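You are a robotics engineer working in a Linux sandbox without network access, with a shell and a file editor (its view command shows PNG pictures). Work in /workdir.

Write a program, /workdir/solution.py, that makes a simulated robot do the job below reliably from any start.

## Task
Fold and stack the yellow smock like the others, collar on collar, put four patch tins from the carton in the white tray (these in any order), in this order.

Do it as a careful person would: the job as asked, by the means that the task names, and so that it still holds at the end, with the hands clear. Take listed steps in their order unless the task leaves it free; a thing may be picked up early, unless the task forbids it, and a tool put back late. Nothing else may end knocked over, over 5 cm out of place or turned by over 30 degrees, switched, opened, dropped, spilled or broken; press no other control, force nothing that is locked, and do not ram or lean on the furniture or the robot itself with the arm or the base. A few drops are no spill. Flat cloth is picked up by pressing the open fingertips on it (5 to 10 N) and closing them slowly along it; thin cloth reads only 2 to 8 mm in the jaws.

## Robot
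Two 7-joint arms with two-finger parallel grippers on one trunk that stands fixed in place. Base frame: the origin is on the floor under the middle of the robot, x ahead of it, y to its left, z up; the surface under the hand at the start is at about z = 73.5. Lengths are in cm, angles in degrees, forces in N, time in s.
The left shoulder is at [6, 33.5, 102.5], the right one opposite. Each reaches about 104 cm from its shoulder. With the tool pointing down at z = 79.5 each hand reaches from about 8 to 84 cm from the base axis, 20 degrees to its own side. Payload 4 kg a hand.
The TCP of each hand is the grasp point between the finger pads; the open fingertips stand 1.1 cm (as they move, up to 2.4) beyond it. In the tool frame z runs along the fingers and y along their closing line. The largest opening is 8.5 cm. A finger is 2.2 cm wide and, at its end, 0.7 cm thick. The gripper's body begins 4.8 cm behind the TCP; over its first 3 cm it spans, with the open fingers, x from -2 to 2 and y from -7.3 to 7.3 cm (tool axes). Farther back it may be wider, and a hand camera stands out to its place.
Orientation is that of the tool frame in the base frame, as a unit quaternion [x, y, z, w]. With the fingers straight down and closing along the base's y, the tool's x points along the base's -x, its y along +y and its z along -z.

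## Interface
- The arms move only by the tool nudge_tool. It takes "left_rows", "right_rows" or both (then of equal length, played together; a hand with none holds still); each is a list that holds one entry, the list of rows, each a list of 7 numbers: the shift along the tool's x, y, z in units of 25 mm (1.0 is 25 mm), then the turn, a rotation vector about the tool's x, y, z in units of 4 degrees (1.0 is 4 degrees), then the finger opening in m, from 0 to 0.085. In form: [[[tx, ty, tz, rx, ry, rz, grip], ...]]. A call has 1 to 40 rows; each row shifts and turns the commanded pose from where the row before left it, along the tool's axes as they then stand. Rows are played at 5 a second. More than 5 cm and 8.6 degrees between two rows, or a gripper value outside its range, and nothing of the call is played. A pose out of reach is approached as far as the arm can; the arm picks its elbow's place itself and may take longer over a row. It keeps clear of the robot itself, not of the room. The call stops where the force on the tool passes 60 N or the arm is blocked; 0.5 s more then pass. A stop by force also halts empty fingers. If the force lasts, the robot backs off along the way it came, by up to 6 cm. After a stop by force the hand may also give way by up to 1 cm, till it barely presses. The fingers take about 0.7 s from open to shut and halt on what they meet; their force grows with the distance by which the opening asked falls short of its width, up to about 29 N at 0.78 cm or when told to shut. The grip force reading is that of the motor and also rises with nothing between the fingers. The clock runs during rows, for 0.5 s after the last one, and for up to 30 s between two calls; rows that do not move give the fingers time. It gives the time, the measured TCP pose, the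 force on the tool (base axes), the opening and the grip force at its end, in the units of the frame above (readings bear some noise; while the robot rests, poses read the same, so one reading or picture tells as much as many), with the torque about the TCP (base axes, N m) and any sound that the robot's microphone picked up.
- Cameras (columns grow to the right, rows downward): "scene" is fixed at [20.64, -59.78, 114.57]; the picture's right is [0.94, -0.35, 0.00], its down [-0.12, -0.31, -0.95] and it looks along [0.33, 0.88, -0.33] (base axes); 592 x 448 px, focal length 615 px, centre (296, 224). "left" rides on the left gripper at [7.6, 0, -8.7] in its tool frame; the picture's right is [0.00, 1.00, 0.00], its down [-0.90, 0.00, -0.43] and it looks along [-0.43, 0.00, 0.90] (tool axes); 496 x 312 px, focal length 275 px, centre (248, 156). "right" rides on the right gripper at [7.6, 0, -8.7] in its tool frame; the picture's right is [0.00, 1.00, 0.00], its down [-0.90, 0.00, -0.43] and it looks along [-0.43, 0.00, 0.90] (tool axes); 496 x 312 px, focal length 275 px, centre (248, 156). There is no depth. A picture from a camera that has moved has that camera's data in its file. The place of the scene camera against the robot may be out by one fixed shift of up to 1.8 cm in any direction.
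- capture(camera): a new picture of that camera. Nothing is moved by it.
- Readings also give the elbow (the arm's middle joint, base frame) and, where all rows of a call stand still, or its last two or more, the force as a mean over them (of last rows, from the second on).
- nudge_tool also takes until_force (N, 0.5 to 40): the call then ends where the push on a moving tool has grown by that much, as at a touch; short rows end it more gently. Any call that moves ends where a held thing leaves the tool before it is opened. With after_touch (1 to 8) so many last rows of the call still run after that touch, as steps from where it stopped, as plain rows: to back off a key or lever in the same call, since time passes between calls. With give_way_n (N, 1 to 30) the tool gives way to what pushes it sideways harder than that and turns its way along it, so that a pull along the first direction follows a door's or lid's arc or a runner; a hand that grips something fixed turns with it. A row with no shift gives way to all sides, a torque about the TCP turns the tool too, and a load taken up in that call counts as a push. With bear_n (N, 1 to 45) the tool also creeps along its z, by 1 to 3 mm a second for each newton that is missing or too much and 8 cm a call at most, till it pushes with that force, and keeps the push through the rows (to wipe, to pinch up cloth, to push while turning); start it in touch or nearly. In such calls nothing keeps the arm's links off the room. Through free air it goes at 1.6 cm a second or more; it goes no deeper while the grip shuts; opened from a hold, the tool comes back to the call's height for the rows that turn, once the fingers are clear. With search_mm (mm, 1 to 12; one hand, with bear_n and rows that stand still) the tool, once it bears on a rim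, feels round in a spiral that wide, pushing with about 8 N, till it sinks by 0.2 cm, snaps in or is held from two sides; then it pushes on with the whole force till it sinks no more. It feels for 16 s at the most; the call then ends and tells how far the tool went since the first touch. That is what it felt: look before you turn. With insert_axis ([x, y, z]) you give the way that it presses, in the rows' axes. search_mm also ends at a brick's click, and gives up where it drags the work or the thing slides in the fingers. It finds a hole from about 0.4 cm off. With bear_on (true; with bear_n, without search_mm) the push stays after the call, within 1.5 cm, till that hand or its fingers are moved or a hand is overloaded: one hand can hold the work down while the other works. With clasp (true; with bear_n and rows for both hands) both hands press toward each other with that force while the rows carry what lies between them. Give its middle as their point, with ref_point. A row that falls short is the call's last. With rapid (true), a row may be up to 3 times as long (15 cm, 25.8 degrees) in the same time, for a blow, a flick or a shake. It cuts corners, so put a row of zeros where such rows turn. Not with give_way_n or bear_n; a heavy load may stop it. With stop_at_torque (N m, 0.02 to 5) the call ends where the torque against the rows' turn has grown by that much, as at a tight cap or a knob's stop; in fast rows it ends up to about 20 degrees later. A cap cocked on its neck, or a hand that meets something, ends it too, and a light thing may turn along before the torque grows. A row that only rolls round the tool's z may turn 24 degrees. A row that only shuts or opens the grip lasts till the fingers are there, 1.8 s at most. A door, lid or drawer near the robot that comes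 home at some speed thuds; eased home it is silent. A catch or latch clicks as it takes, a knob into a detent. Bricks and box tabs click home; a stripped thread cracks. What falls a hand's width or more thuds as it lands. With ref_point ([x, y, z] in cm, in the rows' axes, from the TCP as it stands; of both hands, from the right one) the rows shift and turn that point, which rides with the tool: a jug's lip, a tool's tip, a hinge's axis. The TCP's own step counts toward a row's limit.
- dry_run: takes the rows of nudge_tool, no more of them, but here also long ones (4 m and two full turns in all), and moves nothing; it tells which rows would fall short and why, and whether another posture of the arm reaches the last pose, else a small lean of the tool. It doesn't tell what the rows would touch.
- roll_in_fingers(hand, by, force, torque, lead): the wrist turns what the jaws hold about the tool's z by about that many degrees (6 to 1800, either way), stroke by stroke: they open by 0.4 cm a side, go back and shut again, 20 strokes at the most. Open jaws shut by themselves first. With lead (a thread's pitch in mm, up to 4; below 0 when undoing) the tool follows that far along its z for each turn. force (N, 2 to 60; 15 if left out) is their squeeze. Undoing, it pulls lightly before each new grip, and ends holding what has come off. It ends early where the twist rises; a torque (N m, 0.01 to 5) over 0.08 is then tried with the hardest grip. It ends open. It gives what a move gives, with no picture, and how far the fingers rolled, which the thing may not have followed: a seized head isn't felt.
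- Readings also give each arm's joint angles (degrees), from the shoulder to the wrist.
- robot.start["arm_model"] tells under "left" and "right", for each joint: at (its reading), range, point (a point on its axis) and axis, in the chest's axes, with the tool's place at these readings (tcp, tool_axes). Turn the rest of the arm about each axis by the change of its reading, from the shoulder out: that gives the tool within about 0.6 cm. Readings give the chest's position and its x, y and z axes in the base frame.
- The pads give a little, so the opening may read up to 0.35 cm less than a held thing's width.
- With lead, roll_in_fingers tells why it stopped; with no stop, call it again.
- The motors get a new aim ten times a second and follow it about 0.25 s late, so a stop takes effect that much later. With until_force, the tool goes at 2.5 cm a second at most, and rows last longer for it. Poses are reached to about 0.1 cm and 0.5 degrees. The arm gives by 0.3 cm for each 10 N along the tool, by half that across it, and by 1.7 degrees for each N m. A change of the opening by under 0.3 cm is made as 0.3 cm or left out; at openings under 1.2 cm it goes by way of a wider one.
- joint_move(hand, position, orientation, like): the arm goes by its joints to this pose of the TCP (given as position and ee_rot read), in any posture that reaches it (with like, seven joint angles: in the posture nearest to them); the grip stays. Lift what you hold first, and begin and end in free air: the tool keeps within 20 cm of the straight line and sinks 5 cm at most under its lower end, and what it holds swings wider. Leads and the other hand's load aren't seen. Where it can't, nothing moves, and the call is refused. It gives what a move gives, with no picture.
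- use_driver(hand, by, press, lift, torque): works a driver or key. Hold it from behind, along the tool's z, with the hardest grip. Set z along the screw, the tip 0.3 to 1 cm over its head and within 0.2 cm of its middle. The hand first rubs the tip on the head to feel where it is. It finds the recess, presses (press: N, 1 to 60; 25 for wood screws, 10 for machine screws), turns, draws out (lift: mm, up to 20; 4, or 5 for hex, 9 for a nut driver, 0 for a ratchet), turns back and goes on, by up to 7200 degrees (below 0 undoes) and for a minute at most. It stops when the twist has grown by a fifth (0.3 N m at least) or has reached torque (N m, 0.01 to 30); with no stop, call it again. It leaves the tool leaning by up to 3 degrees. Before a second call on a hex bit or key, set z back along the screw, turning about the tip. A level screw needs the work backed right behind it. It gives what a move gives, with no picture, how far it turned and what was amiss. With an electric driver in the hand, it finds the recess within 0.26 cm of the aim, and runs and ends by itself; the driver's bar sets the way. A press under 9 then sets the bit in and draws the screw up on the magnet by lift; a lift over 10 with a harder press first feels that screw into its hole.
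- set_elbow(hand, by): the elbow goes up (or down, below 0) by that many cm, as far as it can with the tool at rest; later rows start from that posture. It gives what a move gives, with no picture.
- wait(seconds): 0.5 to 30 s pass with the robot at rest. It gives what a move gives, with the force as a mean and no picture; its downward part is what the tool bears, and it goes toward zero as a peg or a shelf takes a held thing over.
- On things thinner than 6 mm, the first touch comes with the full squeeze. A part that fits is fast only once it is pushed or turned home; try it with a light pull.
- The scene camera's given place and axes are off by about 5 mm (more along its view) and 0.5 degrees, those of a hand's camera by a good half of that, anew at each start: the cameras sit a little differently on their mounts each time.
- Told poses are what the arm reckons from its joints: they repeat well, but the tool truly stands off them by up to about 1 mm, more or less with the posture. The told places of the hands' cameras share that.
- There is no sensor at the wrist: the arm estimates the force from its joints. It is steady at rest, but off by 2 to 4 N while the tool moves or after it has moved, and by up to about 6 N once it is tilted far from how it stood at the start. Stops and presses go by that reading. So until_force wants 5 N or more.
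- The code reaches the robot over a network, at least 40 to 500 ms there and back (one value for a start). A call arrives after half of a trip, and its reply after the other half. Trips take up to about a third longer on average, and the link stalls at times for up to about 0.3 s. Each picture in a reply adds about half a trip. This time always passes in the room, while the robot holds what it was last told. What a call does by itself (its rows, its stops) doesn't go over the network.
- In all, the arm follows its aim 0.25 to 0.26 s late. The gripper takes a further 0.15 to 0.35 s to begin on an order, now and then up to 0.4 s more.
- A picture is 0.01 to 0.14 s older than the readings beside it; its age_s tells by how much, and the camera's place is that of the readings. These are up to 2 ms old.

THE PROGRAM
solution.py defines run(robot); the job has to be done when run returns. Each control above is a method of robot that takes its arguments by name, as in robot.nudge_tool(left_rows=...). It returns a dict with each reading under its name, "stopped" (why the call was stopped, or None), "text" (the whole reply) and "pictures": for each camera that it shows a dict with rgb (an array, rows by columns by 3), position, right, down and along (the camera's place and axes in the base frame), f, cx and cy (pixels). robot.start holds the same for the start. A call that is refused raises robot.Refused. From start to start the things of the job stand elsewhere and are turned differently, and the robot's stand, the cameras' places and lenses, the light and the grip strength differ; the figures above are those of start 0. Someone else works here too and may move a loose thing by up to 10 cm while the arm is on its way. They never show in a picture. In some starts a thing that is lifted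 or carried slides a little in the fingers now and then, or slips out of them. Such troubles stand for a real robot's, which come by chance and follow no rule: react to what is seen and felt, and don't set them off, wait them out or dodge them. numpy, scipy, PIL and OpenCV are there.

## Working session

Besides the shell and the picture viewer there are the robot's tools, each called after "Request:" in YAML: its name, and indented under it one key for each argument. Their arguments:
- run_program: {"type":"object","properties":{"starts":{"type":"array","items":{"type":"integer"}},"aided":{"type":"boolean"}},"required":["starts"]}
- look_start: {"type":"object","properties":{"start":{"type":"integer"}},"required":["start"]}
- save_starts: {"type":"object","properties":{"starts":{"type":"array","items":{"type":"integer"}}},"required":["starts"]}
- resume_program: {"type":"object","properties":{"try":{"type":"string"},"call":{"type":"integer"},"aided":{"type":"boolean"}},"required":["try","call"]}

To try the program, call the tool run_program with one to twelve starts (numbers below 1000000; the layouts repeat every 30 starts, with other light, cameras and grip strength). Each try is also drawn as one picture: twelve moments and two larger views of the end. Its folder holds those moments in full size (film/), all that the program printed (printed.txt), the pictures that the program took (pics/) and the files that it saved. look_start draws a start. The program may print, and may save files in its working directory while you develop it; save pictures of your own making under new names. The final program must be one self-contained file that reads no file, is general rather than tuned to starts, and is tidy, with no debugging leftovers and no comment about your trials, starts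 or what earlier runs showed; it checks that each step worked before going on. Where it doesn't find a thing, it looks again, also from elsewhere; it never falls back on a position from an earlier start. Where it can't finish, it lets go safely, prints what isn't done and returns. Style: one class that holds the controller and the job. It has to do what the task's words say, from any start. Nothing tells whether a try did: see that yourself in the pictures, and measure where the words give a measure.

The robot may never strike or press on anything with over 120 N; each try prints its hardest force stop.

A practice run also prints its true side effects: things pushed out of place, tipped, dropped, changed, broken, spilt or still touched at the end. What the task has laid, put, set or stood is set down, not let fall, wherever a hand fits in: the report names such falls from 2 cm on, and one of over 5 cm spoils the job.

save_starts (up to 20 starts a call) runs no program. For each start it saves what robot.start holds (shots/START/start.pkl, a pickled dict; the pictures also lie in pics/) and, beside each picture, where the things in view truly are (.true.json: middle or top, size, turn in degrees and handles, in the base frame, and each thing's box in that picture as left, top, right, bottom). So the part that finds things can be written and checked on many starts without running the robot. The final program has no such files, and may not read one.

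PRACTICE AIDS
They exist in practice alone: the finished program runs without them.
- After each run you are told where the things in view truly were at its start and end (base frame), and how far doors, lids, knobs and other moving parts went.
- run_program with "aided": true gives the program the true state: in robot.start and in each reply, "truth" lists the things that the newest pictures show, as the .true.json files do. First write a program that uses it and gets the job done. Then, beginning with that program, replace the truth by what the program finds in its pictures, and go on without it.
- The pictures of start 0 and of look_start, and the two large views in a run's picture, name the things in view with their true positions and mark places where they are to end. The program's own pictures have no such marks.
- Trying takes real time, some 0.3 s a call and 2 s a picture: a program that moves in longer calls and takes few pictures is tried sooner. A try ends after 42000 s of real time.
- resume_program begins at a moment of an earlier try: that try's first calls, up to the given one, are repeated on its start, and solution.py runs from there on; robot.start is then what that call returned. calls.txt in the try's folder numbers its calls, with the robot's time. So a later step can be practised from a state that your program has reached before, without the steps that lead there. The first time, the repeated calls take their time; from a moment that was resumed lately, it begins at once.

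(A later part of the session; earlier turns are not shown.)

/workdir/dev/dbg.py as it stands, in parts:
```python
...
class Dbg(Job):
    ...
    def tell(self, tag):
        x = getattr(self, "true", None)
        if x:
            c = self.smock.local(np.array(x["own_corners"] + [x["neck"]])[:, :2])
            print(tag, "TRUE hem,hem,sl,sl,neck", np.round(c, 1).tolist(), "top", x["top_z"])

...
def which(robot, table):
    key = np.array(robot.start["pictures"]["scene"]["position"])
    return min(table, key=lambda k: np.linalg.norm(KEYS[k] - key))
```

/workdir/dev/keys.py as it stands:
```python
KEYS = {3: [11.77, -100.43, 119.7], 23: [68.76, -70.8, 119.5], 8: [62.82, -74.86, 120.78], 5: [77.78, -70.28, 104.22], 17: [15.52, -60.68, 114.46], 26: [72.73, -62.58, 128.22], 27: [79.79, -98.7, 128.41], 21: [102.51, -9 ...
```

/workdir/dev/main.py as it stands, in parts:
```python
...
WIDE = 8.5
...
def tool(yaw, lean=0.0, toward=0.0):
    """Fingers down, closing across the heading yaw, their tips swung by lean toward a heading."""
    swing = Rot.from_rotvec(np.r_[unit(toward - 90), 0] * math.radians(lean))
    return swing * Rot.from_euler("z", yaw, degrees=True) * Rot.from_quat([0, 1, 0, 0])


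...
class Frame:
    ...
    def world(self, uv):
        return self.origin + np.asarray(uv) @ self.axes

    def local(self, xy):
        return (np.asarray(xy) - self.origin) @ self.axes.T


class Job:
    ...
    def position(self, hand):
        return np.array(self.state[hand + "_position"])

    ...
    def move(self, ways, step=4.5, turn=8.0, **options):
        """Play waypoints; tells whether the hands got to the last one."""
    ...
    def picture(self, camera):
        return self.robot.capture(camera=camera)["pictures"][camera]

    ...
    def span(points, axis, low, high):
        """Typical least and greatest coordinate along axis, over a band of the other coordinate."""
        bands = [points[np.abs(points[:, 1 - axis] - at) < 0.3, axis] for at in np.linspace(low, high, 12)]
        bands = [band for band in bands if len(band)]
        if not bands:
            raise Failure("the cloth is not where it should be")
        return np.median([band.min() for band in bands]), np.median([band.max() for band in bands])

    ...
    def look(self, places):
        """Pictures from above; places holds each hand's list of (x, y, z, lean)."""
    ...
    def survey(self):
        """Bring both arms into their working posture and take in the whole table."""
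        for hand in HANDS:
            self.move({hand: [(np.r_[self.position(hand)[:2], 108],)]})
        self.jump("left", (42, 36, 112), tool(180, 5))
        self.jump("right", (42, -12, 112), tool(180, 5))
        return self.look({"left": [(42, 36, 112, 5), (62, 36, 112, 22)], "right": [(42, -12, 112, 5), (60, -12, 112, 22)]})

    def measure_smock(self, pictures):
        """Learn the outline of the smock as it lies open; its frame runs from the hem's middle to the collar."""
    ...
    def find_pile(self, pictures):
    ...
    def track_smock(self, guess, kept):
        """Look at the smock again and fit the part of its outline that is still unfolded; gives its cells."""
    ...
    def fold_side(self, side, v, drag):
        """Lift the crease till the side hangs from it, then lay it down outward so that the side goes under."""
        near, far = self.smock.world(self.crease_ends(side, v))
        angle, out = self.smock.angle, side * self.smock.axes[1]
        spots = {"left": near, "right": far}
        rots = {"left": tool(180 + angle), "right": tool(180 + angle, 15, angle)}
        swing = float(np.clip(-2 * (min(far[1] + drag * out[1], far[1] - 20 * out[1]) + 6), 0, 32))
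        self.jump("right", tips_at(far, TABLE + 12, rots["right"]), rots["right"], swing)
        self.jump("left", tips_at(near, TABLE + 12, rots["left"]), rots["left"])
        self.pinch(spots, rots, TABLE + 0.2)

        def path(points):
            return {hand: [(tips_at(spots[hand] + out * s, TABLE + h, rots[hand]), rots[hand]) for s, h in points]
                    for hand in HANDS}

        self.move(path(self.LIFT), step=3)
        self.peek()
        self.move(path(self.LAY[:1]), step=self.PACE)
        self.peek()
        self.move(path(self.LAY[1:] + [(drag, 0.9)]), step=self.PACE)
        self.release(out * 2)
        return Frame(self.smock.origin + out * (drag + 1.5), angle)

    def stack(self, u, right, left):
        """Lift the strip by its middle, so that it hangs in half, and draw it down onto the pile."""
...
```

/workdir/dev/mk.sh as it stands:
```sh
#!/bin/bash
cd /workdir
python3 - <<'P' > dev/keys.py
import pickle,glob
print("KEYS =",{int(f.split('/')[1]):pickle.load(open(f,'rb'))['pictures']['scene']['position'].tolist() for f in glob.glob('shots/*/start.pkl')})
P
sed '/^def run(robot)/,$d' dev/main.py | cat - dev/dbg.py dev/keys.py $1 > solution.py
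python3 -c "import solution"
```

Request:
run_program:
  starts: [12,8,2,25]
  aided: true

```text
start 12: the program ran to its end; ended at 52 s after 26 calls; force stops 0; side effects: none; picture: runs/007_start12/film.png
truly, at the start (base frame, cm): yellow rain smock middle [51.0, -22.0, 73.9], its own corners (two of the hem, then the upper outer ends) [[25.0, -3.9, 74.2], [25.1, -39.7, 74.7], [63.4, -49.1, 74.5], [63.3, 5.2, 74.5]], the middle of its top edge [73.4, -21.9, 73.7], 100% lying open; patch tin middle [71.3, 22.2, 75.2], turned 81.0 degrees; white tray top [71.1, 40.5, 73.9], turned -82.0 degrees; patch tin middle [76.9, 16.0, 75.2], turned 35.0 degrees; patch tin middle [70.3, 10.1, 75.2], turned 12.0 degrees; patch tin middle [64.7, 16.4, 75.2], turned 58.0 degrees; folded rain smock middle [38.0, 22.5, 79.6], turned -98.0 degrees; folded rain smock middle [38.8, 23.0, 77.5], turned -98.0 degrees; folded rain smock middle [37.7, 22.5, 75.6], turned -99.0 degrees; brown work board middle [38.2, 22.5, 74.0], turned -98.0 degrees; order tray middle [71.1, 40.5, 75.0], turned -82.0 degrees; carton middle [70.8, 16.2, 74.2], turned 42.0 degrees
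truly, at the end (base frame, cm): yellow rain smock middle [51.0, -22.0, 73.9], its own corners (two of the hem, then the upper outer ends) [[25.0, -3.9, 74.2], [25.1, -39.7, 74.7], [63.4, -49.1, 74.5], [63.3, 5.2, 74.5]], the middle of its top edge [73.4, -21.9, 73.7], 100% lying open; patch tin middle [71.3, 22.2, 75.2], turned 81.0 degrees; white tray top [71.1, 40.5, 73.9], turned -82.0 degrees; patch tin middle [76.9, 16.0, 75.2], turned 35.0 degrees; patch tin middle [70.3, 10.1, 75.2], turned 12.0 degrees; patch tin middle [64.7, 16.4, 75.2], turned 58.0 degrees; smock tub middle [65.2, -64.6, 77.0], turned -86.0 degrees
smock [ 25. -22.] -0.0 49.8 [-18.   18.2]
flat TRUE hem,hem,sl,sl,neck [[-0.0, 18.1], [0.1, -17.7], [38.4, -27.1], [38.3, 27.2], [48.4, 0.1]] top 75.6
pile [38.3 22.8] -8.0 [24.9 22.2] 80.3
empty 0.0 28.1
-33.95125656113225 0 refused it found no way there; nothing moved
-33.95125656113225 35 [72.7, 76.8, 0.7, 16.8, -0.5, 86.4, -72.5] [-35.0, 69.6, -69.0, 84.3, 77.9, 61.7, -46.4]
{'stopped': None, 'text': 'left hand would fall short: row 1, 2, 5 (row 1: joint 4 at its end (1 is at the shoulder); short by 11.9 cm and 0.0 degrees; no clear posture reaches the last pose from here; it does with the tool turned by [30.0, 0.0, 0.0] degrees about the base axes)\nright hand would fall short: row 1, 5 (row 1: the arm would meet the other arm; short by 12.5 cm and 0.0 degrees; no clear posture reaches the last pose from here)', 'left hand would fall short': 'row 1, 2, 5 (row 1: joint 4 at its end (1 is at the shoulder); short by 11.9 cm and 0.0 degrees; no clear posture reaches the last pose from here; it does with the tool turned by [30.0, 0.0, 0.0] degrees about the base axes)', 'right hand would fall short': 'row 1, 5 (row 1: the arm would meet the other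 arm; short by 12.5 cm and 0.0 degrees; no clear posture reaches the last pose from here)', 'truth': [{'name': 'yellow rain smock', 'centre': [51.0, -22.0, 73.9], 'corners': [[63.4, -49.1, 74.5], [63.3, 5.2, 74.5], [25.0, -3.9, 74.2], [25.1, -39.7, 74.7]], 'top_z': 75.6, 'own_corners': [[25.0, -3.9, 74.2], [25.1, -39.7, 74.7], [63.4, -49.1, 74.5], [63.3, 5.2, 74.5]], 'lies_open': 1.0, 'neck': [73.4, -21.9, 73.7]}, {'name': 'patch tin', 'centre': [71.3, 22.2, 75.2], 'size': [5.0, 5.0, 2.6], 'yaw': 81.0, 'tilt': 0, 'foot_top_z': [73.9, 76.5]}, {'name': 'white tray', 'top': [71.1, 40.5, 73.9], 'size': [16.2, 14.2], 'yaw': -82.0}, {'name': 'patch tin', 'centre': [76.9, 16.0, 75.2], 'size': [5.0, 5.0, 2.6], 'yaw': 35.0, 'tilt': 0, 'foot_top_z': [73.9, 76.5]}, {'name': 'patch tin', 'centre': [70.3, 10.1, 75.2], 'size': [5.0, 5.0, 2.6], 'yaw': 12.0, 'tilt': 0, 'foot_top_z': [73.9, 76.5]}, {'name': 'patch tin', 'centre': [64.7, 16.4, 75.2], 'size': [5.0, 5.0, 2.6], 'yaw': 58.0, 'tilt': 0, 'foot_top_z': [73.9, 76.5]}, {'name': 'smock tub', 'centre': [65.2, -64.6, 77.0], 'size': [25.5, 34.0, 7.0], 'yaw': -86.0, 'tilt': 0, 'foot_top_z': [73.5, 80.5]}], 'pictures': {}}

start 8: the program ran to its end; ended at 54 s after 26 calls; force stops 0; side effects: none; picture: runs/007_start8/film.png
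truly, at the start (base frame, cm): yellow rain smock middle [49.2, -22.0, 73.9], its own corners (two of the hem, then the upper outer ends) [[75.2, -40.1, 74.2], [75.0, -4.3, 74.7], [36.7, 5.1, 74.5], [36.9, -49.2, 74.5]], the middle of its top edge [26.8, -22.1, 73.7], 100% lying open; patch tin middle [68.2, 17.4, 75.2], turned 45.0 degrees; white tray top [69.7, 43.7, 73.9], turned -87.0 degrees; patch tin middle [72.2, 10.1, 75.2], turned -1.0 degrees; patch tin middle [75.9, 21.6, 75.2], turned 68.0 degrees; patch tin middle [79.9, 14.3, 75.2], turned 22.0 degrees; folded rain smock middle [38.3, 26.6, 79.6], turned -80.0 degrees; folded rain smock middle [38.1, 27.6, 77.5], turned -79.0 degrees; folded rain smock middle [38.1, 26.6, 75.6], turned -81.0 degrees; brown work board middle [38.5, 26.7, 74.0], turned -80.0 degrees; carton middle [74.0, 15.8, 74.2], turned 29.0 degrees; order tray middle [69.7, 43.7, 75.0], turned -87.0 degrees
truly, at the end (base frame, cm): yellow rain smock middle [49.2, -22.0, 73.9], its own corners (two of the hem, then the upper outer ends) [[75.2, -40.1, 74.2], [75.0, -4.3, 74.7], [36.7, 5.1, 74.5], [36.9, -49.2, 74.5]], the middle of its top edge [26.8, -22.1, 73.7], 100% lying open; white tray top [69.7, 43.7, 73.9], turned -87.0 degrees; patch tin middle [72.2, 10.1, 75.2], turned -1.0 degrees; patch tin middle [75.9, 21.6, 75.2], turned 68.0 degrees; patch tin middle [79.9, 14.3, 75.2], turned 22.0 degrees
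smock [ 75.3 -22.2] -180.0 49.5 [-18.1  18. ]
flat TRUE hem,hem,sl,sl,neck [[0.1, 17.9], [0.2, -17.9], [38.5, -27.3], [38.4, 27.0], [48.4, -0.2]] top 75.6
pile [38.9 26.9] 10.8 [24.4 21.8] 80.5
empty 0.0 34.4
-34.24006972633956 0 refused it found no way there; nothing moved
-34.24006972633956 35 [72.7, 76.8, 1.0, 17.0, -1.0, 86.1, -72.2] [-34.9, 69.7, -68.8, 83.6, 77.4, 61.8, -45.4]
{'stopped': None, 'text': 'left hand would fall short: row 1, 2, 5 (row 1: joint 4 at its end (1 is at the shoulder); short by 12.2 cm and 0.0 degrees; no clear posture reaches the last pose from here; it does with the tool turned by [30.0, 0.0, 0.0] degrees about the base axes)\nright hand would fall short: row 1, 5 (row 1: the arm would meet the other arm; short by 14.6 cm and 0.0 degrees; no clear posture reaches the last pose from here)', 'left hand would fall short': 'row 1, 2, 5 (row 1: joint 4 at its end (1 is at the shoulder); short by 12.2 cm and 0.0 degrees; no clear posture reaches the last pose from here; it does with the tool turned by [30.0, 0.0, 0.0] degrees about the base axes)', 'right hand would fall short': 'row 1, 5 (row 1: the arm would meet the other arm; short by 14.6 cm and 0.0 degrees; no clear posture reaches the last pose from here)', 'truth': [{'name': 'yellow rain smock', 'centre': [49.2, -22.0, 73.9], 'corners': [[75.2, -40.1, 74.2], [75.0, -4.3, 74.7], [36.7, 5.1, 74.5], [36.9, -49.2, 74.5]], 'top_z': 75.6, 'own_corners': [[75.2, -40.1, 74.2], [75.0, -4.3, 74.7], [36.7, 5.1, 74.5], [36.9, -49.2, 74.5]], 'lies_open': 1.0, 'neck': [26.8, -22.1, 73.7]}, {'name': 'patch tin', 'centre': [68.2, 17.4, 75.2], 'size': [5.0, 5.0, 2.6], 'yaw': 45.0, 'tilt': 0, 'foot_top_z': [73.9, 76.5]}, {'name': 'white tray', 'top': [69.7, 43.7, 73.9], 'size': [16.2, 14.2], 'yaw': -87.0},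 {'name': 'patch tin', 'centre': [72.2, 10.1, 75.2], 'size': [5.0, 5.0, 2.6], 'yaw': -1.0, 'tilt': 0, 'foot_top_z': [73.9, 76.5]}, {'name': 'patch tin', 'centre': [75.9, 21.6, 75.2], 'size': [5.0, 5.0, 2.6], 'yaw': 68.0, 'tilt': 0, 'foot_top_z': [73.9, 76.5]}, {'name': 'patch tin', 'centre': [79.9, 14.3, 75.2], 'size': [5.0, 5.0, 2.6], 'yaw': 22.0, 'tilt': 0, 'foot_top_z': [73.9, 76.5]}, {'name': 'smock tub', 'centre': [66.2, -66.1, 77.0], 'size': [25.5, 34.0, 7.0], 'yaw': -91.0, 'tilt': 0, 'foot_top_z': [73.5, 80.5]}], 'pictures': {}}

start 2: the program ran to its end; ended at 58 s after 28 calls; force stops 0; side effects: none; picture: runs/007_start2/film.png
truly, at the start (base frame, cm): yellow rain smock middle [51.0, -2.0, 73.9], its own corners (two of the hem, then the upper outer ends) [[25.2, 16.3, 74.2], [24.9, -19.4, 74.7], [63.1, -29.3, 74.5], [63.5, 25.1, 74.5]], the middle of its top edge [73.4, -2.2, 73.7], 100% lying open; patch tin middle [74.3, 26.4, 75.2], turned -49.0 degrees; white tray top [64.3, 60.4, 73.9], turned -102.0 degrees; patch tin middle [79.9, 32.7, 75.2], turned -3.0 degrees; patch tin middle [73.3, 38.5, 75.2], turned -26.0 degrees; patch tin middle [67.7, 32.3, 75.2], turned -72.0 degrees; folded rain smock middle [36.2, 37.7, 79.6], turned -86.0 degrees; folded rain smock middle [36.2, 39.0, 77.5], turned -86.0 degrees; folded rain smock middle [36.0, 37.7, 75.6], turned -87.0 degrees; brown work board middle [36.4, 37.8, 74.0], turned -86.0 degrees
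truly, at the end (base frame, cm): yellow rain smock middle [51.0, -2.0, 73.9], its own corners (two of the hem, then the upper outer ends) [[25.2, 16.4, 74.1], [24.9, -19.4, 74.7], [63.2, -29.3, 74.5], [63.5, 25.1, 74.5]], the middle of its top edge [73.4, -2.2, 73.7], 100% lying open; patch tin middle [74.3, 26.4, 75.2], turned -49.0 degrees; white tray top [64.3, 60.4, 73.9], turned -102.0 degrees; patch tin middle [79.9, 32.7, 75.2], turned -3.0 degrees; patch tin middle [73.3, 38.5, 75.2], turned -26.0 degrees; patch tin middle [67.7, 32.3, 75.2], turned -72.0 degrees
9] -0.5 49.3 [-17.8  17.8]
flat TRUE hem,hem,sl,sl,neck [[-0.2, 18.2], [-0.2, -17.5], [38.1, -27.1], [38.0, 27.3], [48.2, 0.1]] top 75.6
pile [36.8 37.8] 3.4 [24.7 22. ] 80.7
empty 0.0 19.8
-14.0994243654884 0 [65.9, 46.9, -0.4, 85.9, 0.2, 47.5, -66.5] [16.2, 50.8, -1.9, 79.3, 9.5, 35.9, -24.1]
-14.0994243654884 35 [66.3, 46.6, -0.1, 86.6, 0.3, 46.8, -66.3] [-13.8, 77.1, -79.2, 77.6, 88.4, 75.7, -64.1]
{'stopped': None, 'text': 'left hand would fall short: row 1, 4 (row 1: the arm would meet the other arm; short by 2.3 cm and 0.0 degrees; no clear posture reaches the last pose from here; it does with the tool turned by [30.0, 0.0, 0.0] degrees about the base axes)\nright hand would fall short: row 1, 4 (row 1: the arm would meet the other arm; short by 7.8 cm and 0.0 degrees; no clear posture reaches the last pose from here; it does with the tool turned by [20.0, -21.0, 5.0] degrees about the base axes)', 'left hand would fall short': 'row 1, 4 (row 1: the arm would meet the other arm; short by 2.3 cm and 0.0 degrees; no clear posture reaches the last pose from here; it does with the tool turned by [30.0, 0.0, 0.0] degrees about the base axes)', 'right hand would fall short': 'row 1, 4 (row 1: the arm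 would meet the other arm; short by 7.8 cm and 0.0 degrees; no clear posture reaches the last pose from here; it does with the tool turned by [20.0, -21.0, 5.0] degrees about the base axes)', 'truth': [{'name': 'yellow rain smock', 'centre': [51.0, -2.0, 73.9], 'corners': [[63.2, -29.3, 74.5], [63.5, 25.1, 74.5], [25.2, 16.4, 74.1], [24.9, -19.4, 74.7]], 'top_z': 75.6, 'own_corners': [[25.2, 16.4, 74.1], [24.9, -19.4, 74.7], [63.2, -29.3, 74.5], [63.5, 25.1, 74.5]], 'lies_open': 1.0, 'neck': [73.4, -2.2, 73.7]}, {'name': 'patch tin', 'centre': [74.3, 26.4, 75.2], 'size': [5.0, 5.0, 2.6], 'yaw': -49.0, 'tilt': 0, 'foot_top_z': [73.9, 76.5]}, {'name': 'white tray', 'top': [64.3, 60.4, 73.9], 'size': [16.2, 14.2], 'yaw': -102.0}, {'name': 'patch tin', 'centre': [79.9, 32.7, 75.2], 'size': [5.0, 5.0, 2.6], 'yaw': -3.0, 'tilt': 0, 'foot_top_z': [73.9, 76.5]}, {'name': 'patch tin', 'centre': [73.3, 38.5, 75.2], 'size': [5.0, 5.0, 2.6], 'yaw': -26.0, 'tilt': 0, 'foot_top_z': [73.9, 76.5]}, {'name': 'patch tin', 'centre': [67.7, 32.3, 75.2], 'size': [5.0, 5.0, 2.6], 'yaw': -72.0, 'tilt': 0, 'foot_top_z': [73.9, 76.5]}, {'name': 'smock tub', 'centre': [64.5, -45.9, 77.0], 'size': [25.5, 34.0, 7.0], 'yaw': -92.0, 'tilt': 0, 'foot_top_z': [73.5, 80.5]}], 'pictures': {}}

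start 25: the program ran to its end; ended at 48 s after 26 calls; force stops 0; side effects: none; picture: runs/007_start25/film.png
truly, at the start (base frame, cm): yellow rain smock middle [51.0, -12.0, 73.9], its own corners (two of the hem, then the upper outer ends) [[25.2, 6.3, 74.2], [24.9, -29.4, 74.7], [63.1, -39.3, 74.5], [63.5, 15.1, 74.5]], the middle of its top edge [73.4, -12.2, 73.7], 100% lying open; patch tin middle [71.3, 29.6, 75.2], turned -138.0 degrees; white tray top [64.5, 50.3, 73.9], turned -100.0 degrees; patch tin middle [79.3, 27.0, 75.2], turned -92.0 degrees; patch tin middle [76.7, 18.6, 75.2], turned -69.0 degrees; patch tin middle [68.7, 21.2, 75.2], turned -115.0 degrees; order tray middle [64.5, 50.3, 75.0], turned -100.0 degrees; folded rain smock middle [37.0, 25.8, 79.6], turned -83.0 degrees; folded rain smock middle [36.8, 27.0, 77.5], turned -83.0 degrees; folded rain smock middle [36.7, 25.8, 75.6], turned -84.0 degrees; brown work board middle [37.2, 25.9, 74.0], turned -83.0 degrees; carton middle [74.0, 24.1, 74.2], turned -108.0 degrees
truly, at the end (base frame, cm): yellow rain smock middle [51.0, -12.0, 73.9], its own corners (two of the hem, then the upper outer ends) [[25.2, 6.3, 74.2], [24.9, -29.4, 74.7], [63.1, -39.3, 74.5], [63.5, 15.1, 74.5]], the middle of its top edge [73.4, -12.2, 73.7], 100% lying open; patch tin middle [79.3, 27.0, 75.2], turned -92.0 degrees; patch tin middle [76.7, 18.6, 75.2], turned -69.0 degrees
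smock [ 25.2 -11.7] -0.4 49.8 [-18.1  18. ]
flat TRUE hem,hem,sl,sl,neck [[-0.2, 18.0], [-0.2, -17.7], [38.1, -27.3], [38.1, 27.1], [48.2, -0.2]] top 75.6
pile [36.9 26.1] 6.7 [24.7 22.1] 80.0
empty 0.0 18.9
-23.856241978407162 0 refused it found no way there; nothing moved
-23.856241978407162 35 [69.5, 56.9, -0.4, 62.8, 0.2, 60.3, -69.8] [-25.5, 75.9, -78.7, 83.0, 87.3, 72.4, -57.9]
{'stopped': None, 'text': 'left hand would fall short: row 1, 5 (row 1: the arm would meet the other arm; short by 8.6 cm and 0.0 degrees; no clear posture reaches the last pose from here; it does with the tool turned by [30.0, 0.0, 0.0] degrees about the base axes)\nright hand would fall short: row 1, 5 (row 1: the arm would meet the other arm; short by 11.4 cm and 0.0 degrees; no clear posture reaches the last pose from here; it does with the tool turned by [20.0, -21.0, 5.0] degrees about the base axes)', 'left hand would fall short': 'row 1, 5 (row 1: the arm would meet the other arm; short by 8.6 cm and 0.0 degrees; no clear posture reaches the last pose from here; it does with the tool turned by [30.0, 0.0, 0.0] degrees about the base axes)', 'right hand would fall short': 'row 1, 5 (row 1: the arm would meet the other arm; short by 11.4 cm and 0.0 degrees; no clear posture reaches the last pose from here; it does with the tool turned by [20.0, -21.0, 5.0] degrees about the base axes)', 'truth': [{'name': 'yellow rain smock', 'centre': [51.0, -12.0, 73.9], 'corners': [[63.1, -39.3, 74.5], [63.5, 15.1, 74.5], [25.2, 6.3, 74.2], [24.9, -29.4, 74.7]], 'top_z': 75.6, 'own_corners': [[25.2, 6.3, 74.2], [24.9, -29.4, 74.7], [63.1, -39.3, 74.5], [63.5, 15.1, 74.5]], 'lies_open': 1.0, 'neck': [73.4, -12.2, 73.7]}, {'name': 'patch tin', 'centre': [71.3, 29.6, 75.2], 'size': [5.0, 5.0, 2.6], 'yaw':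 -138.0, 'tilt': 0, 'foot_top_z': [73.9, 76.5]}, {'name': 'patch tin', 'centre': [79.3, 27.0, 75.2], 'size': [5.0, 5.0, 2.6], 'yaw': -92.0, 'tilt': 0, 'foot_top_z': [73.9, 76.5]}, {'name': 'patch tin', 'centre': [76.7, 18.6, 75.2], 'size': [5.0, 5.0, 2.6], 'yaw': -69.0, 'tilt': 0, 'foot_top_z': [73.9, 76.5]}, {'name': 'patch tin', 'centre': [68.7, 21.2, 75.2], 'size': [5.0, 5.0, 2.6], 'yaw': -115.0, 'tilt': 0, 'foot_top_z': [73.9, 76.5]}, {'name': 'smock tub', 'centre': [65.7, -55.6, 77.0], 'size': [25.5, 34.0, 7.0], 'yaw': -90.0, 'tilt': 0, 'foot_top_z': [73.5, 80.5]}], 'pictures': {}}
```

```bash
cd /workdir
python3 - <<'E'
s=open('/workdir/dev/main.py').read()
s=s.replace("swing = float(np.clip(-1.5 * (min(far[1], far[1] - 18 * out[1]) + 10), 0, 35))","swing = float(np.clip(-2 * (min(far[1] + drag * out[1], far[1] - 20 * out[1]) + 6), 0, 32))")
open('/workdir/dev/main.py','w').write(s)
E
cat > dev/h1.py <<'E'
VAR = {1: ((-16,19), [(-10,13),(-3,3.5)], 2.5, 4.5), 2: ((-19,17), [(-13,13),(-3,3)], 2.5, 4.5), 7: ((-19,19), [(-14,13),(-3,3)], 2.5, 3.5),
       12: ((-16,20), [(-16,16),(-8,8),(-2,2.5)], 2.5, 5.5), 13: ((-22,17), [(-12,12),(-2,2.5)], 2.5, 4.5), 16: ((-17,17), [(-9,14),(-3,4)], 4.5, 4.5),
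       25: ((-14,22), [(-17,17),(-3,3)], 2.5, 5.5), 26: ((-19,19), [(-12,14),(-6,6),(-2,2)], 1.8, 3.5)}
def run(robot):
    j = Dbg(robot)
    a, j.LAY, j.PACE, j.BITE = VAR[which(robot, VAR)]
    j.LIFT = [(-1, 3), a]
    p = j.survey()
    j.measure_smock(p["right"] + p["left"])
    j.find_pile(p["left"])
    W = j.pile_size[1] + 0.6
    side = 1 if j.smock.origin[1] < -5 else -1
    g = j.fold_side(side, W / 2 + 0.3, 3)
    cells = j.track_smock(g, side * j.shape[:, 1] < W / 2 - 3)
    e = [j.span(cells * [1, side], 1, a, a + 8)[1] for a in (2, 18, 34)]
    print("fold1 v", round(W / 2 + .3, 1), "edge", np.round(e, 1), "shift", g.local(j.smock.origin).round(1), round(j.smock.angle - g.angle, 1), "fit", round(j.misfit, 2)); j.tell("f1")
    v = W - np.mean(e) + 0.3
    g = j.fold_side(-side, v, 0)
    cells = j.track_smock(g, np.abs(j.shape[:, 1]) < 8)
    e = np.array([j.span(cells, 1, a, a + 8) for a in (2, 18, 34)])
    print("fold2 v", round(v, 1), "edges", e.round(1).tolist(), "shift", g.local(j.smock.origin).round(1), round(j.smock.angle - g.angle, 1), "fit", round(j.misfit, 2)); j.tell("f2")
    j.stack(24.0, *e[1])
    c = j.pile.world([12, 0])
    j.move({"left": [(j.position("left") + [0, 0, 8],), ((c[0] + 5, c[1] + 12, 110), tool(225, 5), WIDE)], "right": [(j.position("right") + [0, 0, 8],), ((45, c[1] - 35, 100), tool(270, 10, 90), WIDE)]})
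    j.look({"left": [(c[0] + 5, c[1], 113, 12)]})
    j.move({"right": [((c[0], c[1] - 24, 88), tool(270, 35, 90))]})
    j.picture("right"); j.picture("scene")
    j.smock = j.pile; j.tell("end")
E
dev/mk.sh dev/h1.py
```

```text
(no output)
```

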